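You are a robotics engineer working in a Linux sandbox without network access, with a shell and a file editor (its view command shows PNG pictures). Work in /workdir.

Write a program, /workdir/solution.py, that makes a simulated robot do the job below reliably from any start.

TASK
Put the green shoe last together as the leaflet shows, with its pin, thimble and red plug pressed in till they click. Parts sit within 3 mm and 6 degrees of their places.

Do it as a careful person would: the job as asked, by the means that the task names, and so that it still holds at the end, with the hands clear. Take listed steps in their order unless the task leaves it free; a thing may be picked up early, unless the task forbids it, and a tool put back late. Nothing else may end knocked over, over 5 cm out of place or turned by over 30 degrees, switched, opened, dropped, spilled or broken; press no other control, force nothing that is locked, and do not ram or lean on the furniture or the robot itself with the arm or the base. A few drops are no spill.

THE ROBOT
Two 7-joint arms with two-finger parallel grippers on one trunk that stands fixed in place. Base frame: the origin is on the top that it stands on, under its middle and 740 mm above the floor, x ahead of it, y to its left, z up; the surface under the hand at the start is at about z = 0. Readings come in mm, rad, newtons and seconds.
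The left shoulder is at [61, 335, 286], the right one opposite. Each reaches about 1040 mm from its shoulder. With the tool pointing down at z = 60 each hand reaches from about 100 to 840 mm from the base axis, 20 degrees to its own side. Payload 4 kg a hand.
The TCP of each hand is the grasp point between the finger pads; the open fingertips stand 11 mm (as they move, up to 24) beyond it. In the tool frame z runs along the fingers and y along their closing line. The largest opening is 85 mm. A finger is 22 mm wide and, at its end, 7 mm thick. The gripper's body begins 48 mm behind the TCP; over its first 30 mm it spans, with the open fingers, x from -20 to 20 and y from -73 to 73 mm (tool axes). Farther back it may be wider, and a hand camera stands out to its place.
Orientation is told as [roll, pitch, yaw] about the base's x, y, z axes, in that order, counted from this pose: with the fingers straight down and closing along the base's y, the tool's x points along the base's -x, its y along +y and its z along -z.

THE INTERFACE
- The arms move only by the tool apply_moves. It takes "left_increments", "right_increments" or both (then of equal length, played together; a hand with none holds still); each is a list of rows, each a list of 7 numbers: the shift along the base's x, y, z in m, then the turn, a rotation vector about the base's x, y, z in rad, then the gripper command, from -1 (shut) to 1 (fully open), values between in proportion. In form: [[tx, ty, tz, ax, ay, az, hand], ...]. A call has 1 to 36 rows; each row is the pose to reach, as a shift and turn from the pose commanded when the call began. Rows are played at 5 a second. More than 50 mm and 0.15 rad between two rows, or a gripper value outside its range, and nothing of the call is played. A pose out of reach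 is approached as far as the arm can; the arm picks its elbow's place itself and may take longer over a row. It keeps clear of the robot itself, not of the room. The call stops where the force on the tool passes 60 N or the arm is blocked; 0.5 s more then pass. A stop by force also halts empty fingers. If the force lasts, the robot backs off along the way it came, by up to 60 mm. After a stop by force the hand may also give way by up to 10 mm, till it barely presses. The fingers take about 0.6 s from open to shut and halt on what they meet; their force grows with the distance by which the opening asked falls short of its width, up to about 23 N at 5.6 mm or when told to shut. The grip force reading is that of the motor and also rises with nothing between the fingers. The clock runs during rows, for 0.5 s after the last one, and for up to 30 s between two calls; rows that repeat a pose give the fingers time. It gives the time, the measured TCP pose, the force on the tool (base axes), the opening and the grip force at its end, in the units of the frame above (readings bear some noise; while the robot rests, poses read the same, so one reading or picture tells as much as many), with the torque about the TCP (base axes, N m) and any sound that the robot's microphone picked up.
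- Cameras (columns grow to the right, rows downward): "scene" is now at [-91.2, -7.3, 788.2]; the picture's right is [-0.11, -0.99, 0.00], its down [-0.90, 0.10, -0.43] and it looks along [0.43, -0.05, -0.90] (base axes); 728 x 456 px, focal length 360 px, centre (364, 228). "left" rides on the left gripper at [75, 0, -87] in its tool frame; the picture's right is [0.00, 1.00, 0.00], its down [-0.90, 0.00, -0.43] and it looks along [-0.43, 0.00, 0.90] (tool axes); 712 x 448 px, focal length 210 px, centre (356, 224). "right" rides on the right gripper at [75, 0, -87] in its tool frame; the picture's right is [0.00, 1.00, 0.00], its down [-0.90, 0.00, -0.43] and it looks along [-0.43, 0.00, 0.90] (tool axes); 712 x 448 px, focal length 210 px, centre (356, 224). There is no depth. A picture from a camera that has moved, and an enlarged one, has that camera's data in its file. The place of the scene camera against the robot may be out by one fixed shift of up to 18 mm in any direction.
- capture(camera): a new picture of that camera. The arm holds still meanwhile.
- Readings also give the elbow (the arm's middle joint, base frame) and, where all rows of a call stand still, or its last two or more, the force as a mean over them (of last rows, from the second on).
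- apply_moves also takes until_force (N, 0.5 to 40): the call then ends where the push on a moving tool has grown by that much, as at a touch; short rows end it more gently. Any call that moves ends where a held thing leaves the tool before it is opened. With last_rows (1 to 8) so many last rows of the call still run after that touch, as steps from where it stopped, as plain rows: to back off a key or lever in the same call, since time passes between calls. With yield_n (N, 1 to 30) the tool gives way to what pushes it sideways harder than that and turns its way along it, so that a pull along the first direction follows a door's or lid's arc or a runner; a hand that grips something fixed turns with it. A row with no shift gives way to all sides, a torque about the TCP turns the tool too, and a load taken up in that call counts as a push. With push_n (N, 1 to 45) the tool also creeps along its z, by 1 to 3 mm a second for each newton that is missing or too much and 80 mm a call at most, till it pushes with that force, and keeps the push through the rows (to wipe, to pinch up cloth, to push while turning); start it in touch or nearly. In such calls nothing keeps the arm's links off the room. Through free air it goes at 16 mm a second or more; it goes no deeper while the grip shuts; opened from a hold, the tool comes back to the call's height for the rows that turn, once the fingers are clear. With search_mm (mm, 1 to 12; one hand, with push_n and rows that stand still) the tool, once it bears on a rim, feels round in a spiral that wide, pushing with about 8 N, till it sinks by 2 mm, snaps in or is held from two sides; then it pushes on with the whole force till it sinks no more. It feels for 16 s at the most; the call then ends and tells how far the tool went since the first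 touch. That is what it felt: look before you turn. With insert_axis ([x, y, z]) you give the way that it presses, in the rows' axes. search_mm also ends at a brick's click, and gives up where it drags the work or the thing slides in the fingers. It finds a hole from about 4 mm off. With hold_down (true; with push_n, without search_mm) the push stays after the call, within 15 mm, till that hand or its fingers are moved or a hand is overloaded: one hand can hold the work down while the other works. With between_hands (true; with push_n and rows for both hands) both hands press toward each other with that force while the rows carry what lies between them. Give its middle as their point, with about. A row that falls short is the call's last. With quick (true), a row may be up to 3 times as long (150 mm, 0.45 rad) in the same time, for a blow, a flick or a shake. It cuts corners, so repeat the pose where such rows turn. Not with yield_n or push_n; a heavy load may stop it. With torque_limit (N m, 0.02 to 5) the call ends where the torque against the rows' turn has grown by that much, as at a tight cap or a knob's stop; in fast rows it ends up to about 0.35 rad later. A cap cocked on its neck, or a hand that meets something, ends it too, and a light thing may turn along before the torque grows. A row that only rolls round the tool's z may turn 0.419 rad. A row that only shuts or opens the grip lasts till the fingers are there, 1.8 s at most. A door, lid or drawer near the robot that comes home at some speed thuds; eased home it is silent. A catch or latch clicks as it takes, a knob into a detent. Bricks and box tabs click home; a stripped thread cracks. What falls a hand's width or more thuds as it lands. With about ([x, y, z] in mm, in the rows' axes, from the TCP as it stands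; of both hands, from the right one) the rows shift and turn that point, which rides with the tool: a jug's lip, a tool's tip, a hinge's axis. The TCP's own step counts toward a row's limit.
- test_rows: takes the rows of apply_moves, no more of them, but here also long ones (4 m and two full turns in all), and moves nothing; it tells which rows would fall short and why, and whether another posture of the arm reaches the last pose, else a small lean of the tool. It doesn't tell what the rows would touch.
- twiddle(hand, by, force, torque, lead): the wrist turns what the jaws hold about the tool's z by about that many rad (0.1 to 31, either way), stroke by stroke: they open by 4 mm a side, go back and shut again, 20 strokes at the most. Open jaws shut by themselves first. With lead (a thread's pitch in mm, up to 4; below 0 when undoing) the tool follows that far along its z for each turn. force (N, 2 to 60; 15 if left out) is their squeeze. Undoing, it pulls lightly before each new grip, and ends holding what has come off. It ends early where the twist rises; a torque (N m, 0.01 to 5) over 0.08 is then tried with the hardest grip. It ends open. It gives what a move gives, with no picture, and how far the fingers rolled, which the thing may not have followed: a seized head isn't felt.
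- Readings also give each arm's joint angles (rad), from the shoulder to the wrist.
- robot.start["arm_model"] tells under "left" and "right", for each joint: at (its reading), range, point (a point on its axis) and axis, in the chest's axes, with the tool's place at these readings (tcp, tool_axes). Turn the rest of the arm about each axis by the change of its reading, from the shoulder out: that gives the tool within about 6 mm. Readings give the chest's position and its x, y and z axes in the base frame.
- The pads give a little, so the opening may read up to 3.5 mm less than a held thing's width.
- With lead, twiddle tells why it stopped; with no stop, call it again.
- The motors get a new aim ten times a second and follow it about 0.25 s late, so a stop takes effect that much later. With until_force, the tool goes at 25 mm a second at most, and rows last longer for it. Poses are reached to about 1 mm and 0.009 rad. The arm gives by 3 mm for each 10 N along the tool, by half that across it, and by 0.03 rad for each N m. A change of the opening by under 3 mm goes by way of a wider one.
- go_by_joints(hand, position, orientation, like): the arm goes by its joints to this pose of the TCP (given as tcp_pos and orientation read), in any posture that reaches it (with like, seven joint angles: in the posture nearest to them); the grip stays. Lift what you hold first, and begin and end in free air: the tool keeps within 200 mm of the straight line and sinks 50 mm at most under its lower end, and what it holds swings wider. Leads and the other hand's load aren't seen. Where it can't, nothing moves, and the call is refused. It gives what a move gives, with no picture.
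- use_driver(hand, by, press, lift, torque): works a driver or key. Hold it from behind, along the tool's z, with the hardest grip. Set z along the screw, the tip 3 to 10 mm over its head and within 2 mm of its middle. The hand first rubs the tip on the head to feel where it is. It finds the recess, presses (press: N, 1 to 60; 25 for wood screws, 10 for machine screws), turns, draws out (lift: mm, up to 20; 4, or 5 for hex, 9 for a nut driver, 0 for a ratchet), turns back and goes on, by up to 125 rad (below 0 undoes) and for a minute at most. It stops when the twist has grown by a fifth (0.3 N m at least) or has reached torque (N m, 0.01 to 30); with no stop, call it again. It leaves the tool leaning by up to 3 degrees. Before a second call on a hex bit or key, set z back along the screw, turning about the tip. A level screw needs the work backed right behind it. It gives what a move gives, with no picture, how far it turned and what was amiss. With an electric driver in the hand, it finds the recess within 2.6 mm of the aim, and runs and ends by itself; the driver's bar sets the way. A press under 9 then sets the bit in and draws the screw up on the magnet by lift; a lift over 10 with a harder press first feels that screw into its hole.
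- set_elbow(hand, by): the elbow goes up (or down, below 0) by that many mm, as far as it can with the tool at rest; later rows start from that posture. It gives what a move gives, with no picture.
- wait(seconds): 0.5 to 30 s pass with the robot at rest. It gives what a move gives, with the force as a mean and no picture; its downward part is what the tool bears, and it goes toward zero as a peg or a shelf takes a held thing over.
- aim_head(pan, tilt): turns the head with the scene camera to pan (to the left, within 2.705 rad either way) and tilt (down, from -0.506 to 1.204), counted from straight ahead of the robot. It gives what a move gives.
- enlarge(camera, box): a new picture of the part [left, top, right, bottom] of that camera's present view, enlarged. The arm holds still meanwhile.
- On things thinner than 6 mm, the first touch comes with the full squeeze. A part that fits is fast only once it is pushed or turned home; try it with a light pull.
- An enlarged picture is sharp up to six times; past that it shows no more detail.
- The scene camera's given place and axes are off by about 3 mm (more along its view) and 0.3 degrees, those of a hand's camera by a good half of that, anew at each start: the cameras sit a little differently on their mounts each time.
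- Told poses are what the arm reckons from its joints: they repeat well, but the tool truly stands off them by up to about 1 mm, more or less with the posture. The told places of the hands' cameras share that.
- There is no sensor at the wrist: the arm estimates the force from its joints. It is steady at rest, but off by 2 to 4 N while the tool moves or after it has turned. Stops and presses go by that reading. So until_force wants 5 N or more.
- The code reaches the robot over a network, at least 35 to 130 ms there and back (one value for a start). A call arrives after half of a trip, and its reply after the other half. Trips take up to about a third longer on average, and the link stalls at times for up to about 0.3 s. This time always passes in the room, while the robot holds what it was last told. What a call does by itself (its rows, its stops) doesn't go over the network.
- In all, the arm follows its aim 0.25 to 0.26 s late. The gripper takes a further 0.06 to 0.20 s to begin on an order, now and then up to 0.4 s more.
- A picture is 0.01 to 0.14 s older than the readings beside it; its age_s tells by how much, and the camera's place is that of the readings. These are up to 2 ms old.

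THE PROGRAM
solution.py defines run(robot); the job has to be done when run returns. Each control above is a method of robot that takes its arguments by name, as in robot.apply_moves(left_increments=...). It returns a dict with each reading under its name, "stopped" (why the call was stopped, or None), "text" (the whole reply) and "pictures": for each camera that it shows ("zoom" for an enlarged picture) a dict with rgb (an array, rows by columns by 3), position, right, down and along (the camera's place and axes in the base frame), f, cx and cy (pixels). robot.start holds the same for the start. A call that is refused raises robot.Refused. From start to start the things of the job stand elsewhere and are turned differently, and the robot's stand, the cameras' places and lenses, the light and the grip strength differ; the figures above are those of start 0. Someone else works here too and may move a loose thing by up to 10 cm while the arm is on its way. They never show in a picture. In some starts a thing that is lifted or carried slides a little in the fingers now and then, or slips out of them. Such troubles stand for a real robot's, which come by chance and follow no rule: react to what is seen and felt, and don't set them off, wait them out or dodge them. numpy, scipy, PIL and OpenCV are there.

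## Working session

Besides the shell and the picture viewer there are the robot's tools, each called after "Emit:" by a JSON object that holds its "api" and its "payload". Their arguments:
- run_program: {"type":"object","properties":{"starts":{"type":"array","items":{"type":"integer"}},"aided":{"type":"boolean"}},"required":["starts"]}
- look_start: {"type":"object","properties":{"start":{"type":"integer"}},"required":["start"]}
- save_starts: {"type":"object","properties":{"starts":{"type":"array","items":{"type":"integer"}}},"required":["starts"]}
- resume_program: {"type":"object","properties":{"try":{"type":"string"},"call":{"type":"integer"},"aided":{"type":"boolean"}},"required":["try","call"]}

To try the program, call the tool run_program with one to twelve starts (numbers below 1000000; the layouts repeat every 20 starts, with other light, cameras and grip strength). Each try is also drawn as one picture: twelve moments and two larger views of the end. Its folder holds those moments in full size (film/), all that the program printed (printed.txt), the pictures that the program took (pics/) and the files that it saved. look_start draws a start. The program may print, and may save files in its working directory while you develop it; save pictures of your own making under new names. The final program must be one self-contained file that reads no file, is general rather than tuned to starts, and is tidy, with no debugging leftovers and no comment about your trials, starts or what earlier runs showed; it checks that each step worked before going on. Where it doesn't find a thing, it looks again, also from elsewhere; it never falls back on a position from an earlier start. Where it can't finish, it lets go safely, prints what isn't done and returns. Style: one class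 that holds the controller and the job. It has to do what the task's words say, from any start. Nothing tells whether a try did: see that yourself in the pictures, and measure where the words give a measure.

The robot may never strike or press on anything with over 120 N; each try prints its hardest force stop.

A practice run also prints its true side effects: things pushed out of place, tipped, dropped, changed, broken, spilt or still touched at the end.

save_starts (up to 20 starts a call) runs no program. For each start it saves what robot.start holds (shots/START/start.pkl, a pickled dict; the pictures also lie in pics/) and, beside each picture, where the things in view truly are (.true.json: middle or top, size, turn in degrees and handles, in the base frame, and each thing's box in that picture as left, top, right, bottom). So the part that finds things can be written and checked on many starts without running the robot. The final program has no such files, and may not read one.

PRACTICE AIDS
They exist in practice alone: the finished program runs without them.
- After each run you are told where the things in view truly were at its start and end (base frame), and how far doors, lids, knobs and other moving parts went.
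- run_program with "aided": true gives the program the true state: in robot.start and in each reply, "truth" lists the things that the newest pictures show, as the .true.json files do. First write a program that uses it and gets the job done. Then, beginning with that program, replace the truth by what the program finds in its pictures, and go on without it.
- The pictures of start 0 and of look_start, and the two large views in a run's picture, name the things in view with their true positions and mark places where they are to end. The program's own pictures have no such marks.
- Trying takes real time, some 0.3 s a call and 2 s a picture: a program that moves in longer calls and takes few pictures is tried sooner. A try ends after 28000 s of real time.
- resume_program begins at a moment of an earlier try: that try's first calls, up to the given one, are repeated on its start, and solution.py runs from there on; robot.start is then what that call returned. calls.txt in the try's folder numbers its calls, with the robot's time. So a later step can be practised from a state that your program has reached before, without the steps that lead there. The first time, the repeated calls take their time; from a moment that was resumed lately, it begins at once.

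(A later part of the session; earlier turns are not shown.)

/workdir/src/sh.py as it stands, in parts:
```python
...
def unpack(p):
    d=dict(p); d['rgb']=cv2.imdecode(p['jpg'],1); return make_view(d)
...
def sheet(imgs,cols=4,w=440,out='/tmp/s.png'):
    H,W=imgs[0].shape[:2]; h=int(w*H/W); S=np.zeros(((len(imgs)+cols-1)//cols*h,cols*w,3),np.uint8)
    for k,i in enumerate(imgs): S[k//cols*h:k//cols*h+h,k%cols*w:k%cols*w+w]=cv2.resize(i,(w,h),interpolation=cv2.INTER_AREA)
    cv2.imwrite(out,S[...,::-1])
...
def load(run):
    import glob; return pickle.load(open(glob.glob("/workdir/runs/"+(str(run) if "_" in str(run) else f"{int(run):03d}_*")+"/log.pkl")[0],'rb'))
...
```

```bash
cd /workdir; cat src/parts.py src/arm.py
```

```text
# ---------------------------------------------------------------- the things of the job

# The three green parts share one frame: x from the joint toward the toe, y from the dovetail's middle, z from the sole.
# Each row is a cross-section of the whole last: x, middle y, height and eight half-widths from the sole up.
SECTIONS = np.array([
    [-109.0, 5.2, 48.0, 3.3, 5.3, 6.6, 6.5, 5.5, 5.0, 4.5, 4.1],
    [-107.5, 5.6, 57.6, 8.3, 10.3, 11.7, 11.4, 10.1, 8.8, 7.1, 6.3],
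    [-104.0, 5.6, 67.4, 14.5, 16.1, 17.7, 17.4, 15.9, 13.5, 10.4, 9.5],
    [-98.0, 5.6, 74.5, 20.6, 21.9, 23.6, 23.2, 21.8, 18.4, 13.7, 11.9],
    [-90.0, 5.5, 78.0, 24.6, 26.0, 28.1, 27.5, 26.0, 21.9, 16.4, 13.9],
    [-78.0, 5.5, 78.1, 26.5, 28.2, 30.3, 29.9, 28.2, 23.8, 17.6, 14.7],
    [-64.0, 4.7, 78.0, 26.1, 27.6, 29.8, 29.5, 27.7, 23.4, 17.1, 14.3],
    [-48.0, 2.3, 78.0, 24.5, 25.9, 28.0, 27.6, 26.0, 21.8, 15.7, 13.1],
    [-32.0, 0.2, 78.0, 23.1, 24.4, 26.4, 26.0, 24.5, 20.4, 14.6, 12.1],
    [-22.0, -0.5, 75.3, 23.0, 24.3, 26.2, 25.9, 24.1, 20.2, 14.5, 14.1],
    [-11.0, -0.3, 70.9, 24.0, 25.4, 27.5, 26.8, 24.6, 20.6, 14.7, 14.0],
    [0.0, 0.5, 65.0, 25.5, 27.4, 29.5, 28.3, 25.4, 20.8, 15.1, 14.0],
    [11.0, 1.6, 58.9, 27.7, 29.9, 31.8, 29.8, 25.5, 20.6, 15.2, 14.2],
    [22.0, 3.0, 52.6, 29.5, 32.0, 33.7, 30.6, 25.0, 20.5, 16.1, 15.0],
    [33.0, 5.0, 46.9, 31.7, 34.6, 36.2, 31.9, 24.5, 20.7, 18.0, 16.4],
    [44.0, 6.6, 42.2, 33.5, 36.5, 37.8, 32.2, 22.9, 20.7, 18.8, 16.2],
    [56.0, 6.9, 39.5, 34.0, 36.7, 37.7, 31.7, 21.2, 19.3, 17.5, 14.3],
    [70.0, 7.8, 34.6, 32.9, 35.5, 35.6, 30.3, 17.1, 14.6, 12.2, 9.0],
    [84.0, 9.1, 30.6, 28.9, 31.4, 31.7, 27.3, 13.7, 10.9, 8.2, 5.2],
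    [96.0, 10.3, 29.0, 22.8, 25.4, 26.8, 23.2, 12.7, 10.2, 7.5, 4.6],
    [105.0, 11.4, 27.4, 16.5, 19.3, 21.1, 18.8, 11.7, 9.1, 6.5, 3.7],
    [112.0, 12.2, 24.2, 10.0, 12.2, 14.0, 13.7, 8.5, 7.0, 5.1, 2.8],
    [116.0, 12.7, 20.8, 5.2, 6.8, 8.1, 8.6, 5.7, 4.9, 3.9, 2.3],
    [118.0, 13.1, 18.9, 0.5, 1.6, 2.6, 3.1, 2.5, 2.2, 2.0, 1.4],
])
SEAT, HEEL_WALL, TOE_STEP = 36.0, -32.0, 44.0
PIN_HOLE, THIMBLE_HOLE, PLUG_HOLE = (21.05, 0.0), (-79.8, 5.6), (-50.8, 6.6)
FORE, HEEL, INSTEP = "last forepart", "last heel part", "instep block"
PIN, THIMBLE, PLUG = "lock pin", "steel thimble", "size plug"
LEAFLET, BIN, HOLDER = "leaflet", "parts bin", "fittings holder"
BLOCKS, FITTINGS, FIXTURES = (FORE, HEEL, INSTEP), (PIN, THIMBLE, PLUG), (LEAFLET, BIN, HOLDER)


def loft(back, front, low=0.0, high=np.inf, ends=(0.0, 0.0)):
    """The rings of the last between two sections and two heights; ends shifts the first and the last ring."""
    rings = []
    for x, y, top, *widths in SECTIONS[(SECTIONS[:, 0] >= back) & (SECTIONS[:, 0] <= front)]:
        k = min(1.0, top / 42)
        levels = np.array([0, 3 * k, 12 * k, 24 * k, SEAT * k, (SEAT * k + top - 2 * k) / 2, top - 2 * k, top])
        z = np.clip(levels, low, high)
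        w = np.interp(z, levels, widths)
        x += ends[0] * (x == back) + ends[1] * (x == front)
        rings.append(np.c_[np.full(16, x), np.r_[y - w, y + w[::-1]], np.r_[z, z[::-1]]])
    return rings


def rim(centre, radius, z=None):
    """The closed edge of a round hole; with no height given it lies on the last's top."""
    ring = circle(*centre, radius, z or 0)
    if z is None:
        ring[:, 2] = np.interp(ring[:, 0], SECTIONS[:, 0], SECTIONS[:, 2])
    return np.vstack([ring, ring[:1]])


def dovetail(z, inset):
    return [(0.5, inset - 7.95, z), (inset - 18, inset - 13, z), (inset - 18, 13 - inset, z), (0.5, 7.95 - inset, z)]


def rounded(points):
    return (points[:, 0] > 46) | (points[:, 0] < -90)


FORE_BODY = loft(0, TOE_STEP, high=SEAT, ends=(0, 0.43)) + loft(TOE_STEP, 200, ends=(0.43, 0))
HEEL_BACK = loft(-200, HEEL_WALL, ends=(0, -0.2))
DOWEL = turned([(3, SEAT), (3, 43.3), (1.5, 45)], (-8.95, 0), 12)
HEEL_HOLES = [rim(THIMBLE_HOLE, 7.2), rim(PLUG_HOLE, 7.2)]
SLOT = [(-0.15, -8.4, 0), (-0.15, -8.4, SEAT), (-18.1, -13.4, SEAT),
        (-18.1, 13.4, SEAT), (-0.15, 8.4, SEAT), (-0.15, 8.4, 0)]
SHAPES = {
    FORE: make_shape([FORE_BODY, [dovetail(0, 0), dovetail(33.5, 0), dovetail(SEAT, 1.85)], DOWEL],
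                     [rim(PIN_HOLE, 3.2, SEAT)], lambda p: (abs(p[:, 0]) < 0.6) & (abs(p[:, 1]) < 5.5), rounded, 2.5),
    HEEL: make_shape([HEEL_BACK + loft(HEEL_WALL, 0, high=SEAT, ends=(-0.2, -0.15))], HEEL_HOLES + [SLOT],
                     lambda p: (p[:, 0] > -1) & (abs(p[:, 1]) < 8.3), rounded, 2.5),
    INSTEP: make_shape([loft(HEEL_WALL, TOE_STEP, low=SEAT, ends=(0, 0.15))], [rim(PIN_HOLE, 7.7)], spacing=2.5),
    PIN: make_shape([turned([(2.35, 0), (3, 0.65), (3, 24), (6.5, 24), (6.5, 33), (5.75, 33.9)])], spacing=1.5),
    THIMBLE: make_shape([turned([(6, 0), (7, 0.95), (7, 30), (9.05, 30), (8.7, 31.95)])], [rim((0, 0), 4.9, 31.95)],
                        spacing=1.5),
    PLUG: make_shape([turned([(6.1, 0), (7, 0.95), (7, 12.1), (6.25, 13)])], spacing=1.5),
    LEAFLET: make_shape([[[(0, y, 1), (1.5, y, 0), (154.5, y, 264), (153, y, 265)] for y in (-210, 210)]], spacing=6),
    BIN: make_shape([box((-117.5, -75, 0), (117.5, 75, 125))], spacing=6),
    HOLDER: make_shape([box((-66, -24, 0), (66, 24, 16))], [rim((0, 0), 7.5, 16)], spacing=3),
}
# The last as it looks with one, two and all three of its blocks in place.
STAGES = [
    SHAPES[FORE],
    make_shape([HEEL_BACK + loft(HEEL_WALL, -1, high=SEAT, ends=(-0.2, 0)) + FORE_BODY, DOWEL],
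               HEEL_HOLES + [SLOT, rim(PIN_HOLE, 3.2, SEAT)], None, rounded, 2.5),
    make_shape([loft(-200, 200)], HEEL_HOLES + [rim(PIN_HOLE, 7.7)], None, rounded, 2.5),
]
# Each part's place in the last's frame, and how far above that it begins to enter.
PLACES = {HEEL: ((0, 0, 0), 36.0), INSTEP: ((0, 0, 0), 9.0), PIN: ((*PIN_HOLE, 24.0), 21.0),
          THIMBLE: ((*THIMBLE_HOLE, 48.0), 30.0), PLUG: ((*PLUG_HOLE, 67.5), 10.5)}
WIDTHS = {FORE: 75.5, HEEL: 58.5, INSTEP: 48.5, PIN: 13.0, THIMBLE: 18.0, PLUG: 14.0}
BEHIND_LEAFLET = make_shape([[[(0, y, 0), (193, y, 0), (193, y, 265), (153, y, 265)] for y in (-210, 210)]], spacing=10)


# ---------------------------------------------------------------- the robot

SHOULDERS = {"left": np.array([61.0, 335.0, 286.0]), "right": np.array([61.0, -335.0, 286.0])}
SIDES = {"left": 1, "right": -1}
UPPER_ARM, FOREARM, WRIST, WIDEST = 421.0, 314.0, 310.0, 85.0
DOWN = np.diag([-1.0, 1.0, -1.0])
ROBOT = make_shape([turned([(50, 0), (50, 40)]), box((-120, -30, 80), (75, 30, 100)),
                    [circle(0, 0, 22, 40), circle(-5, 0, 22, 100), circle(-110, 0, 22, 650)],
                    *(turned([(52, 0), (52, 330)], shoulder[:2]) for shoulder in SHOULDERS.values())], spacing=6)


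def tool_pose(position, yaw, pitch=0.0):
    return frame(position, rot([0, 0, yaw]) @ rot([0, pitch, 0]) @ DOWN)


PARKS = {"left": tool_pose((330, 430, 330), np.pi), "right": tool_pose((330, -400, 330), np.pi)}


def fingertip(opening):
    """How far the fingertips stand beyond the TCP."""
    return np.sqrt(57.1 ** 2 - (opening / 2 - 4.9) ** 2) - 32


def pad_shape(opening):
    """The light faces that the two fingers turn to the hand's camera."""
    t, w = fingertip(opening), opening / 2
    return make_shape([box((10.99, y, t - 38.05), (11, y + 5, t - 4.1)) for y in (w + 1.85, -w - 6.85)])


def finger_shape(opening):
    """All of the gripper that its own camera sees."""
    t, w = fingertip(opening), opening / 2
    levels = [(12, w, w + 13, t + 0.5), (12, w, w + 14, t - 36), (16, w, w + 33, t - 37), (20, 5, 73, -80)]
    return make_shape([[[(-x, s * a, z), (x, s * a, z), (x, s * b, z), (-x, s * b, z)] for x, a, b, z in levels]
                       for s in (-1, 1)] + [box((-17, -35, -80), (17, 35, -49))])


def hand_balls(opening):
    """The hand as balls (x, y, z, radius) in the tool's frame."""
    t, w = fingertip(opening), opening / 2
    half = [(x, w + 3.5, t - z, 3.5) for x in (-7.5, 0, 7.5) for z in (3.5, 10, 18, 26, 34)]
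    half += [(x, w + 7, t - z, 6) for x in (-5, 5) for z in (12, 22, 32)]
    half += [(x, w + 17 + k * (31 - 0.7 * w), t - 50 - 42 * k, 15) for x in (-5, 5) for k in (0, 0.5, 1)]
    half += [(x, w + 8 + k * (5 - w), t - 44 + k * (-18 - t), 6) for x in (-13, 13) for k in (0, 0.5)]
    half += [(x, y, -58, 10) for x in (-10, 10) for y in (8, 28)] + [(0, 20, -82, 25), (35, 26, -153, 24), (58, 26, -153, 24)]
    whole = [(0, 0, -z, 40) for z in (115, 150, 185, 220, 255)] + [(0, 0, -WRIST, 55), (58, 0, -153, 24)]
    whole += [(81, 0, -102, 22), (52, 0, -108, 16), (-36, 0, -104, 23)]
    return np.vstack([half, np.array(half) * (1, -1, 1, 1), whole])


def posture(hand, poses):
    """For a stack of tool poses, with the elbow up: the slack to the arm's limits, the last joint's twist, the elbow."""
    along, across = poses[:, :3, 2], poses[:, :3, 1]
    wrist = poses[:, :3, 3] - WRIST * along
    arm = wrist - SHOULDERS[hand]
    reach, out = length(arm), unit(arm)
    bend = np.arccos(np.clip((FOREARM ** 2 + reach ** 2 - UPPER_ARM ** 2) / (2 * FOREARM * reach), -1, 1))[:, None]
    forearm = out * np.cos(bend) - unit(UP - out * out[:, 2:]) * np.sin(bend)
    hinge = np.cross(along, forearm)
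    twist = np.arctan2(np.sum(np.cross(across, hinge) * along, 1), np.sum(hinge * across, 1))
    flex = np.arccos(np.clip(np.sum(forearm * along, 1), -1, 1))
    own_side = np.min([SIDES[hand] * p[:, 1] + np.clip(1.5 * p[:, 0] - 80, 0, 220) for p in (wrist, poses[:, :3, 3])], 0)
    slack = np.min([reach - 255, 720 - reach, length(arm[:, :2]) - 170, 300 * (flex - 0.3), 300 * (1.95 - flex), own_side], 0)
    return slack, twist, wrist - FOREARM * forearm


def gap(obstacles, poses, balls):
    """For a stack of poses: how near the balls come to the points in the tree, up to 40 mm."""
    distances = obstacles.query(carry(poses, balls[:, :3]), distance_upper_bound=95)[0]
    return np.minimum((distances - balls[:, 3]).min(1), 40)


def lowest(poses, balls):
    return (carry(poses, balls[:, :3])[..., 2] - balls[:, 3]).min(1)


def raised(poses, height):
    out = np.array(poses)
    out[..., 2, 3] += height
    return out


def between(start, end, step, yaw=None):
    """Evenly spaced tool poses after start and up to end; yaw is the turn about the vertical on the way."""
    first, last = (yaw_of(pose[:3, :3] @ DOWN) for pose in (start, end))
    yaw = wrap(last - first) if yaw is None else yaw
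    a, b = (rotvec(pose[:3, :3] @ DOWN @ rot([0, 0, -y])) for pose, y in ((start, first), (end, last)))
    count = int(max(length(end[:3, 3] - start[:3, 3]) / step, (abs(yaw) + length(b - a)) / 0.12)) + 1
    k = np.arange(1, count + 1)[:, None] / count
    out = start + k[..., None] * (end - start)
    out[:, :3, :3] = rot(a + k * (b - a)) @ rot((first + k * yaw) * UP) @ DOWN
    return out


def grasps(name):
    """The ways to hold a part: the tool's poses in the part's frame, what each costs, and its kind."""
    def hold(point, yaw, pitch, edge=0.0):
        return tool_pose(point, yaw, pitch) @ frame((edge * np.sign(pitch), 0, -fingertip(WIDTHS[name])))

    ways = []
    pitches = np.radians([0, 15, -15, 30, -30, 45, -45])
    if name in BLOCKS:
        point, skew, lifts = {FORE: ((48, 6.7, 5), 0, [0]), HEEL: ((-66, 4.8, 24), -0.04, [0, 10, 20]),
                              INSTEP: ((-8, 0, 39), 0, [0])}[name]
        for yaw, pitch, lift in product((0, np.pi), pitches, lifts):
            pose = hold(point + UP * (lift + 8 * abs(np.sin(pitch))), yaw + skew, pitch)
            ways.append((pose, 3 * abs(pitch) + lift / 20, len(ways)))
    else:
        standing, lying, edge = {PIN: (26, 23.5, -1.5), THIMBLE: (25.5, 22, 0), PLUG: (6.5, 4, -1.5)}[name]
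        kinds = [(standing + 3 * abs(np.sin(pitch)), pitch, 6.5) for pitch in pitches]
        kinds += [(lying, pitch, edge) for pitch in np.radians([45, -45])]
        if name != PLUG:
            kinds += [(SHAPES[name].corners[:, 2].max() - 7, pitch, -2) for pitch in np.radians([135, -135])]
        for (kind, (z, pitch, edge)), yaw in product(enumerate(kinds), turns(24)):
            ways.append((hold(z * UP, yaw, pitch, edge), 3 * abs(pitch) + 0.1 * kind, kind))
    return [np.array(column) for column in zip(*ways)]
```

```bash
cd /workdir; cat src/job.py
```

```text
# ---------------------------------------------------------------- the job

ON_TABLE = (4, 4, 1.0, 1e-4, 1e-4, 0.06)
LOOSE = (3, 3, 3, 0.15, 0.15, 0.15)
GRIPPED = (0.5, 0.5, 0.3, 0.01, 0.01, 0.01)


class LastAssembler:
    """Moves the robot, keeps track of the things on the table and does the job.

    A step that goes wrong raises RuntimeError; the hands are then cleared and the step is tried anew.
    """

    def __init__(self, robot):
        self.robot, self.now = robot, robot.start
        self.lenses = dict(robot.start["pictures"])
        self.mounts = {hand: inverse(self.tool(hand)) @ camera_pose(self.lenses[hand]) for hand in SIDES}
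        self.camera_errors = {camera: np.zeros(3) for camera in self.lenses}
        self.aims = {hand: self.tool(hand) for hand in SIDES}
        self.openings = dict.fromkeys(SIDES, WIDEST)
        self.poses = {}
        self.load = None
        self.done = []
        self.clicked = False

    # ------------------------------------------------------------ moving

    def call(self, control, **arguments):
        try:
            reply = getattr(self.robot, control)(**arguments)
        except self.robot.Refused as refusal:
            raise RuntimeError(f"{control} was refused: {refusal}") from refusal
        if "left_tcp_pos" in reply:
            self.now = reply
        self.clicked |= any("heard" in line and ("snap" in line or "click" in line) for line in reply["text"].splitlines())
        return reply

    def tool(self, hand):
        turn = Rotation.from_euler("xyz", self.now[hand + "_orientation"]).as_matrix()
        return frame(self.now[hand + "_tcp_pos"], turn @ DOWN)

    def width(self, hand):
        return self.now[hand + "_gripper_width"]

    def play(self, hand, poses, touching=False, **options):
        """Send the tool through up to 36 poses; tell whether they were all played."""
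        aim, grip = self.aims[hand], 2 * self.openings[hand] / WIDEST - 1
        rows = [np.r_[(pose[:3, 3] - aim[:3, 3]) / 1000, rotvec(pose @ inverse(aim)), grip].tolist() for pose in poses]
        reply = self.call("apply_moves", **{hand + "_increments": rows}, **options)
        aim, tool = poses[-1], self.tool(hand)
        played = not reply["stopped"] and "out of reach" not in reply["text"]
        if not played:
            aim = tool
        elif not touching:
            aim = frame(aim[:3, 3] + 0.3 * (tool[:3, 3] - aim[:3, 3]), rot(0.3 * rotvec(tool @ inverse(aim))) @ aim[:3, :3])
        self.aims[hand] = aim
        return played

    def move(self, hand, pose, step=15.0, **options):
        """Go straight to a pose close by; tell whether the way was free."""
        way = [*between(self.aims[hand], pose, step), pose]
        return all(self.play(hand, way[k:k + 36], **options) for k in range(0, len(way), 36))

    def go(self, hand, pose, step=15.0, **options):
        if not self.move(hand, pose, step, **options):
            raise RuntimeError(f"the {hand} hand did not get through")
        self.check_load(hand)

    def grip(self, hand, opening, touching=False):
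        self.openings[hand] = min(opening, WIDEST)
        self.play(hand, [self.aims[hand]] * 4, touching)

    def check_load(self, hand):
        if self.load and abs(self.width(hand) - WIDTHS[self.load.name]) > 0.3 * WIDTHS[self.load.name]:
            name, self.load = self.load.name, None
            raise RuntimeError(f"the {name} is not between the fingers")

    def travel(self, hand, goal):
        """Go to a pose on a way that keeps the hand and its load off everything."""
        for leg in self.route(hand, goal):
            for piece in np.array_split(leg, len(leg) // 16 + 1):
                if not self.play(hand, [*piece, piece[-1]]):
                    self.check_load(hand)
                    raise RuntimeError(f"the {hand} hand was stopped on its way")
                self.check_load(hand)
                if length(self.now[hand + "_elbow"] - posture(hand, piece[-1:])[2][0]) > 60:
                    self.call("set_elbow", hand=hand, by=300)

    def route(self, hand, goal):
        start, room = self.aims[hand], self.room(self.load and self.load.name)
        balls = hand_balls(self.width(hand))
        if self.load:
            cloud = carry(self.load.held, SHAPES[self.load.name].cloud)
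            balls = np.vstack([balls, np.pad(cloud[::len(cloud) // 120], ((0, 0), (0, 1)))])

        def clearance(poses):
            return np.minimum(gap(room, poses, balls), lowest(poses, balls))

        ends = np.array([start, goal])
        margin, least = min(20, clearance(ends).min() - 1.5), min(10, posture(hand, ends)[0].min() - 5)
        joint = -SIDES[hand] * self.now[hand + "_joint angles"][6]
        yaw = wrap(yaw_of(goal[:3, :3] @ DOWN) - yaw_of(start[:3, :3] @ DOWN))
        mean = (start[:3, 3] + goal[:3, 3]) / 2
        outward = unit((mean - SHOULDERS[hand]) * (1, 1, 0))
        best = None
        for height, bulge in sorted(product((0, 25, 50, 80, 120, 170, 230, 300), (0, 60, -60, 130, -130, 220)),
                                    key=lambda way: way[0] + abs(way[1]) / 2):
            first, last = (raised(pose, max(0, ends[:, 2, 3].min() + height - pose[2, 3])) for pose in ends)
            ways = []
            for turn in (yaw, yaw - np.copysign(2 * np.pi, yaw)):
                across = between(first, last, 30 if bulge == 0 else 18, turn)
                across[:, :3, 3] += bulge * np.sin(np.pi * np.arange(1, len(across) + 1) / len(across))[:, None] * outward
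                twist = np.unwrap(np.r_[joint, posture(hand, across)[1]])
                ways.append((abs(twist[-1]) + 3 * max(0, abs(twist).max() - 3.2) + 0.02 * abs(turn), turn, across))
            across = min(ways, key=lambda way: way[:2])[2]
            legs = [between(start, first, 20)] * int(first[2, 3] > start[2, 3]) + [across]
            legs += [between(last, goal, 20)] * int(last[2, 3] > goal[2, 3])
            poses = np.vstack([start[None], *legs])
            if posture(hand, poses)[0].min() < least or length(np.diff(poses[:, :3, 3], axis=0)).max() > 45:
                continue
            room_left = clearance(np.vstack([poses, (poses[1:] + poses[:-1]) / 2])).min()
            if room_left >= margin:
                return legs
            if best is None or room_left > best[0]:
                best = room_left, legs
        if best is None or best[0] < min(margin, 6):
            raise RuntimeError(f"there is no free way for the {hand} hand")
        return best[1]

    def park(self, hand):
        if length(self.tool(hand)[:3, 3] - PARKS[hand][:3, 3]) > 10:
            self.rise(hand, 110)
            self.openings[hand] = WIDEST
            self.travel(hand, PARKS[hand])

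    def rise(self, hand, level):
        """Go straight up till the hand's lowest point is at that level."""
        short = level - lowest(self.aims[hand][None], hand_balls(self.width(hand)))[0]
        if short > 0:
            self.move(hand, raised(self.aims[hand], short))

    # ------------------------------------------------------------ planning

    def shape(self, name):
        return STAGES[(HEEL in self.done) + (INSTEP in self.done)] if name == FORE else SHAPES[name]

    def cloud(self, name):
        points = self.shape(name).cloud
        if name == FORE:
            points = np.vstack([points, *(SHAPES[n].cloud + PLACES[n][0] for n in FITTINGS if n in self.done)])
        return carry(self.poses[name], points)

    def room(self, *without):
        """All that the hands have to keep off, as a tree of points."""
        clouds = [ROBOT.cloud] + [self.cloud(name) for name in self.poses if name not in without]
        if LEAFLET in self.poses:
            clouds.append(carry(self.poses[LEAFLET], BEHIND_LEAFLET.cloud))
        return cKDTree(np.vstack(clouds))

    def opening_for(self, name):
        return min(WIDEST, WIDTHS[name] + (30 if name in BLOCKS else 18))

    def effort(self, hand, tools, opening, room):
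        """How awkward it is to come down to each of these tool poses; infinite where it cannot be done."""
        cost = np.full(len(tools), np.inf)
        slack, twist, _ = posture(hand, tools)
        slack = np.minimum(slack, posture(hand, raised(tools, 100))[0])
        good = (slack > 0) & (tools[:, 2, 2] < -0.58)
        if good.any():
            balls, tools, slack, twist = hand_balls(opening), tools[good], slack[good], abs(twist[good])
            free = np.min([gap(room, raised(tools, height), balls) for height in (0, 20, 45, 75, 105)], 0)
            cost[good] = (np.maximum(0, 40 - slack) / 30 + 0.15 * twist + 2 * np.maximum(0, twist - 2.5)
                          + length(tools[:, :2, 3] - SHOULDERS[hand][:2]) / 500
                          + np.where(free > 3, 8 * np.exp(-np.maximum(free, 0) / 8), np.inf))
        return cost

    def plan_grasp(self, name, goals):
        """The best hand and hold for a part, if possible one from which it can go straight to one of the goals."""
        holds, costs, kinds = grasps(name)
        tools, room, opening = self.poses[name] @ holds, self.room(name), self.opening_for(name)
        own = cKDTree(SHAPES[name].cloud)
        fits = ((abs(tools[:, 2, 1]) < 0.13) & (lowest(tools, hand_balls(WIDTHS[name])) > 0.4)
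                & (gap(own, holds, hand_balls(opening)) > 1.5))
        choices = []
        for hand in SIDES:
            cost = np.where(fits, costs, np.inf)
            cost[fits] += self.effort(hand, tools[fits], opening, room)
            for kind in np.unique(kinds[np.isfinite(cost)]):
                k = np.where(kinds == kind, cost, np.inf).argmin()
                choices.append((cost[k], hand, holds[k]))
        best = (np.inf, None, None)
        for cost, hand, hold in sorted(choices, key=lambda choice: choice[0]):
            if cost < best[0]:
                onward = self.plan_goal(hand, name, inverse(hold), goals)[0]
                best = min(best, (cost + min(onward, 15), hand, hold), key=lambda choice: choice[0])
        if best[1] is None:
            raise RuntimeError(f"neither hand can get at the {name}")
        return best[1:]

    def plan_goal(self, hand, name, held, goals):
        """The cost and the pose of the best of the goals for a part that lies thus in the hand."""
        poses, costs = goals
        tools = poses @ inverse(held)
        balls, opening = hand_balls(WIDTHS[name] + 8), self.opening_for(name)
        onto_last = name != FORE and length(poses[0, :2, 3] - self.poses[FORE][:2, 3]) < 85 and goals is self.place_of
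        costs = costs + np.where(lowest(tools, balls) > 0.4, 0, np.inf)
        if onto_last:
            last = cKDTree(self.cloud(FORE))
            costs = costs + np.where(gap(last, tools, balls) > 1.2, 0, np.inf)
            if name in BLOCKS:
                camera_at_toe = tools[:, :3, 0] @ self.poses[FORE][:3, 0] > 0
                costs = costs + np.where(camera_at_toe, 0, np.inf if name == HEEL else 1.0)
            costs = costs + 2 * np.maximum(0, -tools[:, 2, 0])
        good = np.isfinite(costs)
        costs[good] += self.effort(hand, tools[good], opening, self.room(name, FORE if onto_last else name))
        return costs.min(), poses[costs.argmin()]

    def places(self, name):
        """The poses in which the fingers may leave a part in the last, and what each costs."""
        point, entry = PLACES[name]
        if name in BLOCKS:
            return self.poses[FORE][None], np.zeros(1)
        heights = np.arange(1, entry - {PIN: 10, THIMBLE: 8, PLUG: 3}[name] + 0.1, 1 if name == PLUG else 2)
        ways = [(self.poses[FORE] @ frame(point + UP * z, yaw), z / entry) for z, yaw in product(heights, turns(24))]
        return [np.array(column) for column in zip(*ways)]

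    def spots(self, name):
        """Free places on the table for a part; for the forepart they leave room for the whole job."""
        poses = np.array([frame((x, y, 0), yaw)
                          for x, y, yaw in product(range(140, 480, 30), range(-270, 271, 30), turns(12))])
        balls = np.pad(SHAPES[name].cloud[::len(SHAPES[name].cloud) // 40], ((0, 0), (0, 1)))
        if name == FORE:
            poses = np.vstack([self.poses[FORE][None], poses[abs(poses[:, 1, 3]) < 160]])
            balls = np.pad(STAGES[2].cloud[::100], ((0, 0), (0, 1)))
        room = self.room(name)
        free = gap(room, poses, balls + (0, 0, 0, 20)) + 20
        poses, free = poses[free > 25], free[free > 25]
        costs = (60 - free) / 15 + length(poses[:, :2, 3] - self.poses[name][:2, 3]) / 600
        if name == FORE:
            for block in (HEEL, INSTEP):
                holds, prices, _ = grasps(block)
                hold = holds[np.where(holds[:, 0, 0] > 0, prices, np.inf).argmin()]
                efforts = np.minimum([self.effort(hand, poses @ hold, WIDEST, room) for hand in SIDES], 8)
                costs += efforts.mean(0) + efforts.min(0)
        else:
            costs += length(poses[:, :2, 3] - (300, 0)) / 200
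        order = np.argsort(costs)[:240]
        if not len(order):
            raise RuntimeError(f"there is no free place for the {name}")
        return poses[order], costs[order] - costs.min()

    # ------------------------------------------------------------ looking with the hands

    def zoom(self, camera, points, margin=8.0):
        """An enlarged view of these points."""
        lens = self.lenses[camera]
        pose = camera_pose(lens) if camera == "scene" else self.tool(camera) @ self.mounts[camera]
        error = self.camera_errors[camera]
        error = error if camera == "scene" else self.tool(camera)[:3, :3] @ error
        whole = SimpleNamespace(pose=shifted(pose, error), eye=pose[:3, 3], f=lens["f"], centre=np.array([lens["cx"], lens["cy"]]))
        size = np.array(lens["rgb"].shape[1::-1])
        pixels = np.clip(project(whole, points), 0, size)
        middle = (pixels.min(0) + pixels.max(0)) / 2
        share = np.clip(((np.ptp(pixels, axis=0) + 2 * margin / grain(whole, points.mean(0))) / size).max(), 1 / 6, 1)
        corner = np.clip(middle - share * size / 2, 0, size - share * size)
        picture = self.call("enlarge", camera=camera, box=[int(v) for v in (*corner, *(corner + share * size))])
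        return make_view(picture["pictures"]["zoom"], error)

    def calibrate(self, hand):
        """Correct the hand camera's told place by where it sees its own finger pads."""
        self.grip(hand, 50)
        pads, tool = pad_shape(self.width(hand)), self.tool(hand)
        view = self.zoom(hand, carry(tool, pads.corners))
        seen, share = max((fit(pads, [view], tool, (4, 4, 4, 1e-4, 1e-4, 1e-4), 2.5, start=tool @ frame((x, y, x)))
                           for x, y in product((-2.5, 0, 2.5), (-3, -1, 1, 3))), key=lambda result: result[1])
        self.trace("calibrate", hand, share, *-(inverse(tool) @ seen)[:3, 3])
        if share > 0.7:
            self.camera_errors[hand] -= (inverse(tool) @ seen)[:3, 3]

    def screens(self, hand, name):
        """What may hide a thing from a hand's camera."""
        screens = [(finger_shape(self.width(hand)), self.tool(hand))]
        if self.load and self.load.name != name:
            screens.append((SHAPES[self.load.name], self.tool(hand) @ self.load.held))
        if name != FORE and FORE in self.done:
            screens.append((self.shape(FORE), self.poses[FORE]))
        return screens

    def measure(self, hand, name, reach=4.0, around=None):
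        """Refine the pose of a thing on the table by a hand's camera; tell how far its points moved."""
        shape, pose = self.shape(name), self.poses[name]
        points = carry(pose, shape.corners)
        view = self.zoom(hand, points if around is None else points[length(points - around) < 60], reach + 4)
        spread = np.multiply(ON_TABLE, (reach / 4, reach / 4, 1, 1, 1, reach / 4))
        found, share = fit(shape, [view], pose, spread, reach, self.screens(hand, name))
        self.trace("measure", hand, name, view, pose, found, share)
        if share < 0.62:
            raise RuntimeError(f"the {name} is not where it was seen")
        self.poses[name] = found
        return length(carry(found, shape.corners) - points).max()

    def measure_load(self, hand):
        """See how the part lies in the fingers; tell how far it has slid."""
        name, shape = self.load.name, SHAPES[self.load.name]
        pose, screens = self.tool(hand) @ self.load.held, self.screens(hand, name)
        view = self.zoom(hand, carry(pose, shape.corners))
        found, share = fit(shape, [view], pose, GRIPPED, 2, screens)
        slid, better = fit(shape, [view], pose, LOOSE, 5, screens)
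        if better > share + 0.06:
            found, share = slid, better
        self.trace("load", hand, name, view, pose, found, share)
        if share < 0.55:
            raise RuntimeError(f"the {name} cannot be made out in the fingers")
        self.load.held = inverse(self.tool(hand)) @ found
        return length(carry(found, shape.corners) - carry(pose, shape.corners)).max()

    def trace(self, *a):
        pass

    # ------------------------------------------------------------ handling the parts

    def pick_up(self, name, goals):
        """Take a part from the table; give the hand that holds it."""
        hand, hold = self.plan_grasp(name, goals)
        self.park("left" if hand == "right" else "right")
        shut = hand_balls(WIDTHS[name])

        def hover(level):
            tool = self.poses[name] @ hold
            return raised(tool, level - lowest(tool[None], shut)[0] + 60 * max(0, -tool[2, 0]))

        self.openings[hand] = WIDEST
        self.travel(hand, hover(105))
        self.measure(hand, name, 14)
        self.openings[hand] = self.opening_for(name)
        self.go(hand, hover(self.cloud(name)[:, 2].max() + 22))
        self.measure(hand, name)
        self.go(hand, hover(self.cloud(name)[:, 2].max() + 6))
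        self.go(hand, self.poses[name] @ hold, 6, until_force=10)
        self.grip(hand, 0, touching=True)
        self.load = SimpleNamespace(name=name, held=inverse(self.tool(hand)) @ self.poses[name])
        self.load.held[1, 3] -= (self.load.held @ hold)[1, 3]
        self.check_load(hand)
        self.go(hand, raised(self.aims[hand], 25), 6)
        self.measure_load(hand)
        return hand

    def holding(self, pose):
        """The tool's pose that brings the load to this pose."""
        return pose @ inverse(self.load.held)

    def release(self, hand):
        name = self.load.name
        self.poses[name], self.load = self.tool(hand) @ self.load.held, None
        self.grip(hand, WIDTHS[name] + (22 if name in BLOCKS else 9), touching=True)
        self.rise(hand, self.cloud(name)[:, 2].max() + 15)

    def set_down(self, hand, pose):
        self.travel(hand, self.holding(raised(pose, 25)))
        self.measure_load(hand)
        self.go(hand, self.holding(raised(pose, 5)), 8)
        self.go(hand, self.holding(raised(pose, -0.7)), 2, touching=True, until_force=12)
        self.release(hand)

    def insert(self, hand, name, goal):
        """Bring the load over its place in the last and slide it in as far as the goal."""
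        point, entry = PLACES[name]
        goal = inverse(self.poses[FORE]) @ goal
        left = goal[2, 3] - point[2]

        def at(height, aside=(0, 0)):
            return self.holding(self.poses[FORE] @ shifted(goal, (*aside, height - left)))

        above = {HEEL: 50, INSTEP: 50, PIN: 50}.get(name, entry + 8)
        look = at(above + 12)
        look = shifted(look, (-20 if name in FITTINGS else 0) * look[:3, 0] * (1, 1, 0) + 70 * max(0, -look[2, 0]) * UP)
        self.travel(hand, look)
        self.measure_load(hand)
        self.measure(hand, FORE, 8)
        focus = carry(self.poses[FORE], (*point[:2], SEAT if name in BLOCKS else point[2] + entry))
        self.measure(hand, FORE, 2, focus)
        if name == INSTEP:
            self.go(hand, at(above, (3, 0)))
            self.go(hand, at(entry + 4, (3, 0)), 6, until_force=10)
        else:
            self.go(hand, at(above))
        for aside in [(0, 0), (0, 0)] + [(r * np.cos(a), r * np.sin(a)) for r in (0.9, 1.8) for a in turns(5)]:
            self.go(hand, at(entry + 3, aside), 5)
            if self.measure_load(hand) > 0.4:
                self.go(hand, at(entry + 3, aside), 5)
            if self.slide(hand, at(max(left, entry - 5), aside)) and self.slide(hand, at(left - 1.5 * (name in BLOCKS), aside)):
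                return self.release(hand)
        raise RuntimeError(f"the {name} does not go in")

    def slide(self, hand, tool):
        """Lower the load to this tool pose; tell whether it went along."""
        part = tool @ self.load.held
        free = self.move(hand, tool, 2.5, touching=True, until_force=18)
        self.check_load(hand)
        slid = self.measure_load(hand)
        lag = (self.tool(hand) @ self.load.held)[2, 3] - part[2, 3]
        self.trace("slide", hand, free, slid, lag)
        return free and slid < 2 and lag < 2.5

    def press(self, name):
        """Push a fitting home with shut fingertips till it clicks."""
        top = SHAPES[name].corners[:, 2].max()
        point = np.add(PLACES[name][0], (2.5 * (name == PIN), 0, top + fingertip(0)))
        yaws = (np.pi / 2, -np.pi / 2) if name == PIN else turns(12)
        tools = np.array([self.poses[FORE] @ tool_pose(point, yaw) for yaw in yaws])
        room = self.room(name, FORE)
        choices = []
        for hand in SIDES:
            costs = self.effort(hand, tools, 0, room) + length(self.tool(hand)[:3, 3] - tools[0, :3, 3]) / 100
            costs += [0.3 * length(rotvec(tool @ inverse(self.tool(hand)))) for tool in tools]
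            choices.append((costs.min(), hand, tools[costs.argmin()]))
        cost, hand, tool = min(choices, key=lambda choice: choice[0])
        if not np.isfinite(cost):
            raise RuntimeError(f"neither hand can press the {name}")
        self.park("left" if hand == "right" else "right")
        proud = self.cloud(name)[:, 2].max() - (tool[2, 3] - fingertip(0))
        self.openings[hand] = 0
        self.travel(hand, raised(tool, proud + 20))
        self.go(hand, raised(tool, proud + 3), 8)
        for depth in (-4, -2, 0, 2, 4, 6, 8, 10, 12):
            self.move(hand, raised(tool, -depth), 1.5, touching=True)
            self.trace("press", hand, name, depth, self.tool(hand)[2, 3] - tool[2, 3])
        self.move(hand, raised(tool, 25))
        return hand

    def install(self, name):
        self.clicked = False
        if name == FORE:
            goals = self.spots(FORE)
            stay = [cost for pose, cost in zip(*goals) if np.allclose(pose, self.poses[FORE])]
            if not stay or stay[0] > 1.0:
                hand = self.pick_up(name, goals)
                self.set_down(hand, self.plan_goal(hand, name, self.load.held, goals)[1])
                self.measure(hand, FORE)
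            self.done.append(FORE)
            return
        goals = self.place_of = self.places(name)
        hand = self.pick_up(name, goals)
        cost, goal = self.plan_goal(hand, name, self.load.held, goals)
        if not np.isfinite(cost):
            self.set_down(hand, self.plan_goal(hand, name, self.load.held, self.spots(name))[1])
            return
        self.insert(hand, name, goal)
        if name in FITTINGS:
            hand = self.press(name)
        self.trace("after", hand, name)
        del self.poses[name]
        self.done.append(name)

    def run(self):
        self.survey()
        for hand in SIDES:
            self.calibrate(hand)
        for name in BLOCKS + FITTINGS:
            for _ in range(5):
                if name in self.done:
                    break
                try:
                    for hand in SIDES:
                        self.park(hand)
                    self.survey()
                    self.install(name)
                except RuntimeError as trouble:
                    print(trouble)
                    for hand in SIDES:
                        if self.load and self.width(hand) < 80 and self.openings[hand] == 0:
                            self.release(hand)
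        for hand in SIDES:
            self.park(hand)


def run(robot):
    LastAssembler(robot).run()
```

```bash
cd /workdir; cat src/dbg.py src/plan0.py src/sh.py
```

```text
import pickle, time, traceback
np.set_printoptions(suppress=True, linewidth=200)
OFF = {FORE: (-50.1, -5.8, 0), HEEL: (55, -3, 0), INSTEP: (-6.1, -3.4, -36)}
def true_pose(t):
    n = t['name']; p = [*t['centre'][:2], t['foot_top_z'][0]]; y = np.radians(t['yaw'])
    if n == LEAFLET: return frame(p, y + np.pi / 2) @ frame((-96.5, 0, 0))
    if n in (BIN, HOLDER): return frame(p, y + np.pi / 2)
    return frame(p, y) @ frame(OFF.get(n, (0, 0, 0)))
def show(T): return f"{T[:3,3].round(1)} r{np.degrees(rotvec(T)).round(1)}"
def pack(v): return dict(jpg=cv2.imencode('.jpg', v.rgb, [1, 95])[1], position=v.eye.copy(), right=v.pose[:3, 0], down=v.pose[:3, 1], along=v.pose[:3, 2], f=v.f, cx=v.centre[0], cy=v.centre[1])
class Dbg(LastAssembler):
    def __init__(s, robot):
        s.log = []; s.truth = {t['name']: t for t in robot.start.get('truth') or []}; s.n = 0
        super().__init__(robot)
    def call(s, control, **k):
        r = super().call(control, **k); s.n += 1
        for t in r.get('truth') or []: s.truth[t['name']] = t
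        extra = [l[:150] for l in r['text'].split('\n') if not l.startswith(('left_', 'right_', 'time', 'chest', 'head', 'left joints', 'right joints'))]
        if extra and control not in ('enlarge', 'capture', 'set_elbow'): print('   >>', s.n, control, extra)
        return r
    def trace(s, what, hand, *a):
        if what in ('measure', 'load'):
            name, v, T0, T, share = a; m = s.shape(name).middle
            print(f'  [{s.n}/{len(s.log)}] {what} {name[:9]} {share:.2f} moved', (carry(T, m) - carry(T0, m)).round(1), np.degrees(rotvec(T @ inverse(T0))).round(1), 'z', T[2, 3].round(1))
            s.log.append(dict(tag=what + ' ' + name[-6:], name=name, stage=len(s.done), pic=pack(v), T=T, T0=T0, tool=s.tool(hand), w=s.width(hand)))
        elif what == 'after':
            v = s.zoom(hand, s.cloud(a[0]), 25); s.log.append(dict(tag='after ' + a[0][-6:], name=a[0], stage=len(s.done), pic=pack(v), T=s.poses[FORE], tool=s.tool(hand), w=s.width(hand)))
        else: print(f'  [{s.n}] {what}', hand, [round(float(x), 2) if isinstance(x, float) else x for x in a], 'F', s.now[hand + '_force'])
    def plan_grasp(s, name, goals):
        t = time.process_time(); hand, hold = super().plan_grasp(name, goals); T = s.poses[name] @ hold
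        print(f'[{s.n}] t={s.now["time"]} GRASP', name, hand, T[:3, 3].round(), 'tilt', np.degrees(np.arcsin(T[2, 0])).round(), 'twist', posture(hand, T[None])[1].round(2), 'cpu', round(time.process_time() - t, 1)); return hand, hold
    def set_down(s, hand, pose): print('  set down at', show(pose)); super().set_down(hand, pose)
    def survey(s):
        if not TRUTH: return super().survey()
        if s.poses:
            if s.now['head pan, tilt'][1] < 1.19 or abs(s.now['head pan, tilt'][0]) > .02: s.call('aim_head', pan=0, tilt=1.204)
            r = s.call('capture', camera='scene'); s.lenses['scene'] = r['pictures']['scene']
            if not s.done and not any(l['tag'] == 'tile' for l in s.log):
                s.log.append(dict(tag='whole', pic=pack(make_view(r['pictures']['scene'])), truth=dict(s.truth)))
                for b in ((60, 60, 384, 263), (344, 60, 668, 263), (60, 253, 384, 456), (344, 253, 668, 456)):
                    s.log.append(dict(tag='tile', pic=pack(make_view(s.call('enlarge', camera='scene', box=list(b))['pictures']['zoom']))))
        for n, t in s.truth.items():
            if n not in s.done and n in SHAPES: s.poses[n] = true_pose(t)
def run(robot):
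    s = Dbg(robot)
    try: s.run(); print('DONE', s.done, s.now['time'])
    finally: pickle.dump(s.log, open('log.pkl', 'wb'))
TRUTH = True
from sol import *
import json,sys
class R: pass
for st in (eval(sys.argv[1]) if len(sys.argv)>1 else range(20)):
    r=R(); r.start=pickle.load(open(f'../shots/{st}/start.pkl','rb')); s=Dbg(r)
    for c in ('scene','left','right'):
        for t in json.load(open(f'../shots/{st}/pics/000_{c}.true.json'))['things']:
            if t['name'] in SHAPES: s.poses[t['name']]=true_pose(t)
    print('START',st,len(s.poses))
    t=time.time(); goals=s.spots(FORE); stay=[c for p,c in zip(*goals) if np.allclose(p,s.poses[FORE])]
    try:
        if not stay or stay[0]>1:
            hand,hold=s.plan_grasp(FORE,goals); c,g=s.plan_goal(hand,FORE,inverse(hold),goals); print('     to',show(g),round(c,1),'spots cpu',round(time.time()-t,1)); s.poses[FORE]=g
        s.done.append(FORE)
        for n in (HEEL,INSTEP)+FITTINGS:
            if n not in s.poses: continue
            goals=s.place_of=s.places(n); hand,hold=s.plan_grasp(n,goals); c,g=s.plan_goal(hand,n,inverse(hold),goals)
            if c>3: print('     cost',round(c,1),'z',g[2,3].round(1))
            del s.poses[n]; s.done.append(n)
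    except RuntimeError as e: print('!!!!',e)
import sys; sys.path.insert(0,'/workdir/src')
from sol import *
def unpack(p):
    d=dict(p); d['rgb']=cv2.imdecode(p['jpg'],1); return make_view(d)
def overlay(v,S,T,screens=(),col=(255,0,255),img=None):
    img=v.rgb.copy() if img is None else img
    p,_=contour(S,T,v.eye,S.radius/45,screens)
    for u in project(v,p): cv2.circle(img,tuple(int(x) for x in (u-.5)*8),10,col,-1,cv2.LINE_AA,3)
    return img
def sheet(imgs,cols=4,w=440,out='/tmp/s.png'):
    H,W=imgs[0].shape[:2]; h=int(w*H/W); S=np.zeros(((len(imgs)+cols-1)//cols*h,cols*w,3),np.uint8)
    for k,i in enumerate(imgs): S[k//cols*h:k//cols*h+h,k%cols*w:k%cols*w+w]=cv2.resize(i,(w,h),interpolation=cv2.INTER_AREA)
    cv2.imwrite(out,S[...,::-1])
def lab(i,t): i=np.ascontiguousarray(i).copy(); cv2.putText(i,str(t),(5,25),0,0.8,(255,255,0),2); return i
def load(run):
    import glob; return pickle.load(open(glob.glob("/workdir/runs/"+(str(run) if "_" in str(run) else f"{int(run):03d}_*")+"/log.pkl")[0],'rb'))
def shp(l): return STAGES[min(2,max(0,l['stage']-1))] if l['name']==FORE else SHAPES[l['name']]
if __name__=='__main__':
    L=load(sys.argv[1]); a=sys.argv[2]
    idx=eval(a) if a[0] in '[r' else [k for k,l in enumerate(L) if l['tag'].startswith(a)]
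    ims=[]
    for k in idx:
        l=L[k]; v=unpack(l['pic'])
        ims.append(lab(overlay(v,shp(l),l['T']) if 'T0' in l and len(sys.argv)<6 else v.rgb,f"{k} {l['tag']}"))
    sheet(ims,int(sys.argv[3]) if len(sys.argv)>3 else 4,int(sys.argv[4]) if len(sys.argv)>4 else 440)
```

```bash
cd /workdir; cat src/mk.sh; cd src; python3 - <<'E'
from sh import *
L=load('011_start27')
for l in L[:8]: print(l['tag'], list(l.keys()))
print(L[0]['truth'])
ims=[unpack(l['pic']).rgb for l in L[:5]]
print([i.shape for i in ims], [l['pic']['f'] for l in L[:5]])
sheet(ims[:3],2,728)
E
```

```text
#!/bin/sh
# mk.sh [final]
cd /workdir/src
if [ "$1" = final ]; then cat geo.py parts.py arm.py job.py > ../solution.py; else cat geo.py parts.py arm.py job.py dbg.py > ../solution.py; fi
cat geo.py parts.py arm.py job.py dbg.py > /workdir/src/sol.py
pads0 ['tag', 'pic', 'tool', 'w', 'hand']
pads ['tag', 'pic', 'tool', 'w', 'hand']
pads ['tag', 'pic', 'tool', 'w', 'hand']
pads ['tag', 'pic', 'tool', 'w', 'hand']
pads ['tag', 'pic', 'tool', 'w', 'hand']
pads0 ['tag', 'pic', 'tool', 'w', 'hand']
pads ['tag', 'pic', 'tool', 'w', 'hand']
pads ['tag', 'pic', 'tool', 'w', 'hand']Traceback (most recent call last):
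  File "<stdin>", line 4, in <module>
KeyError: 'truth'
```

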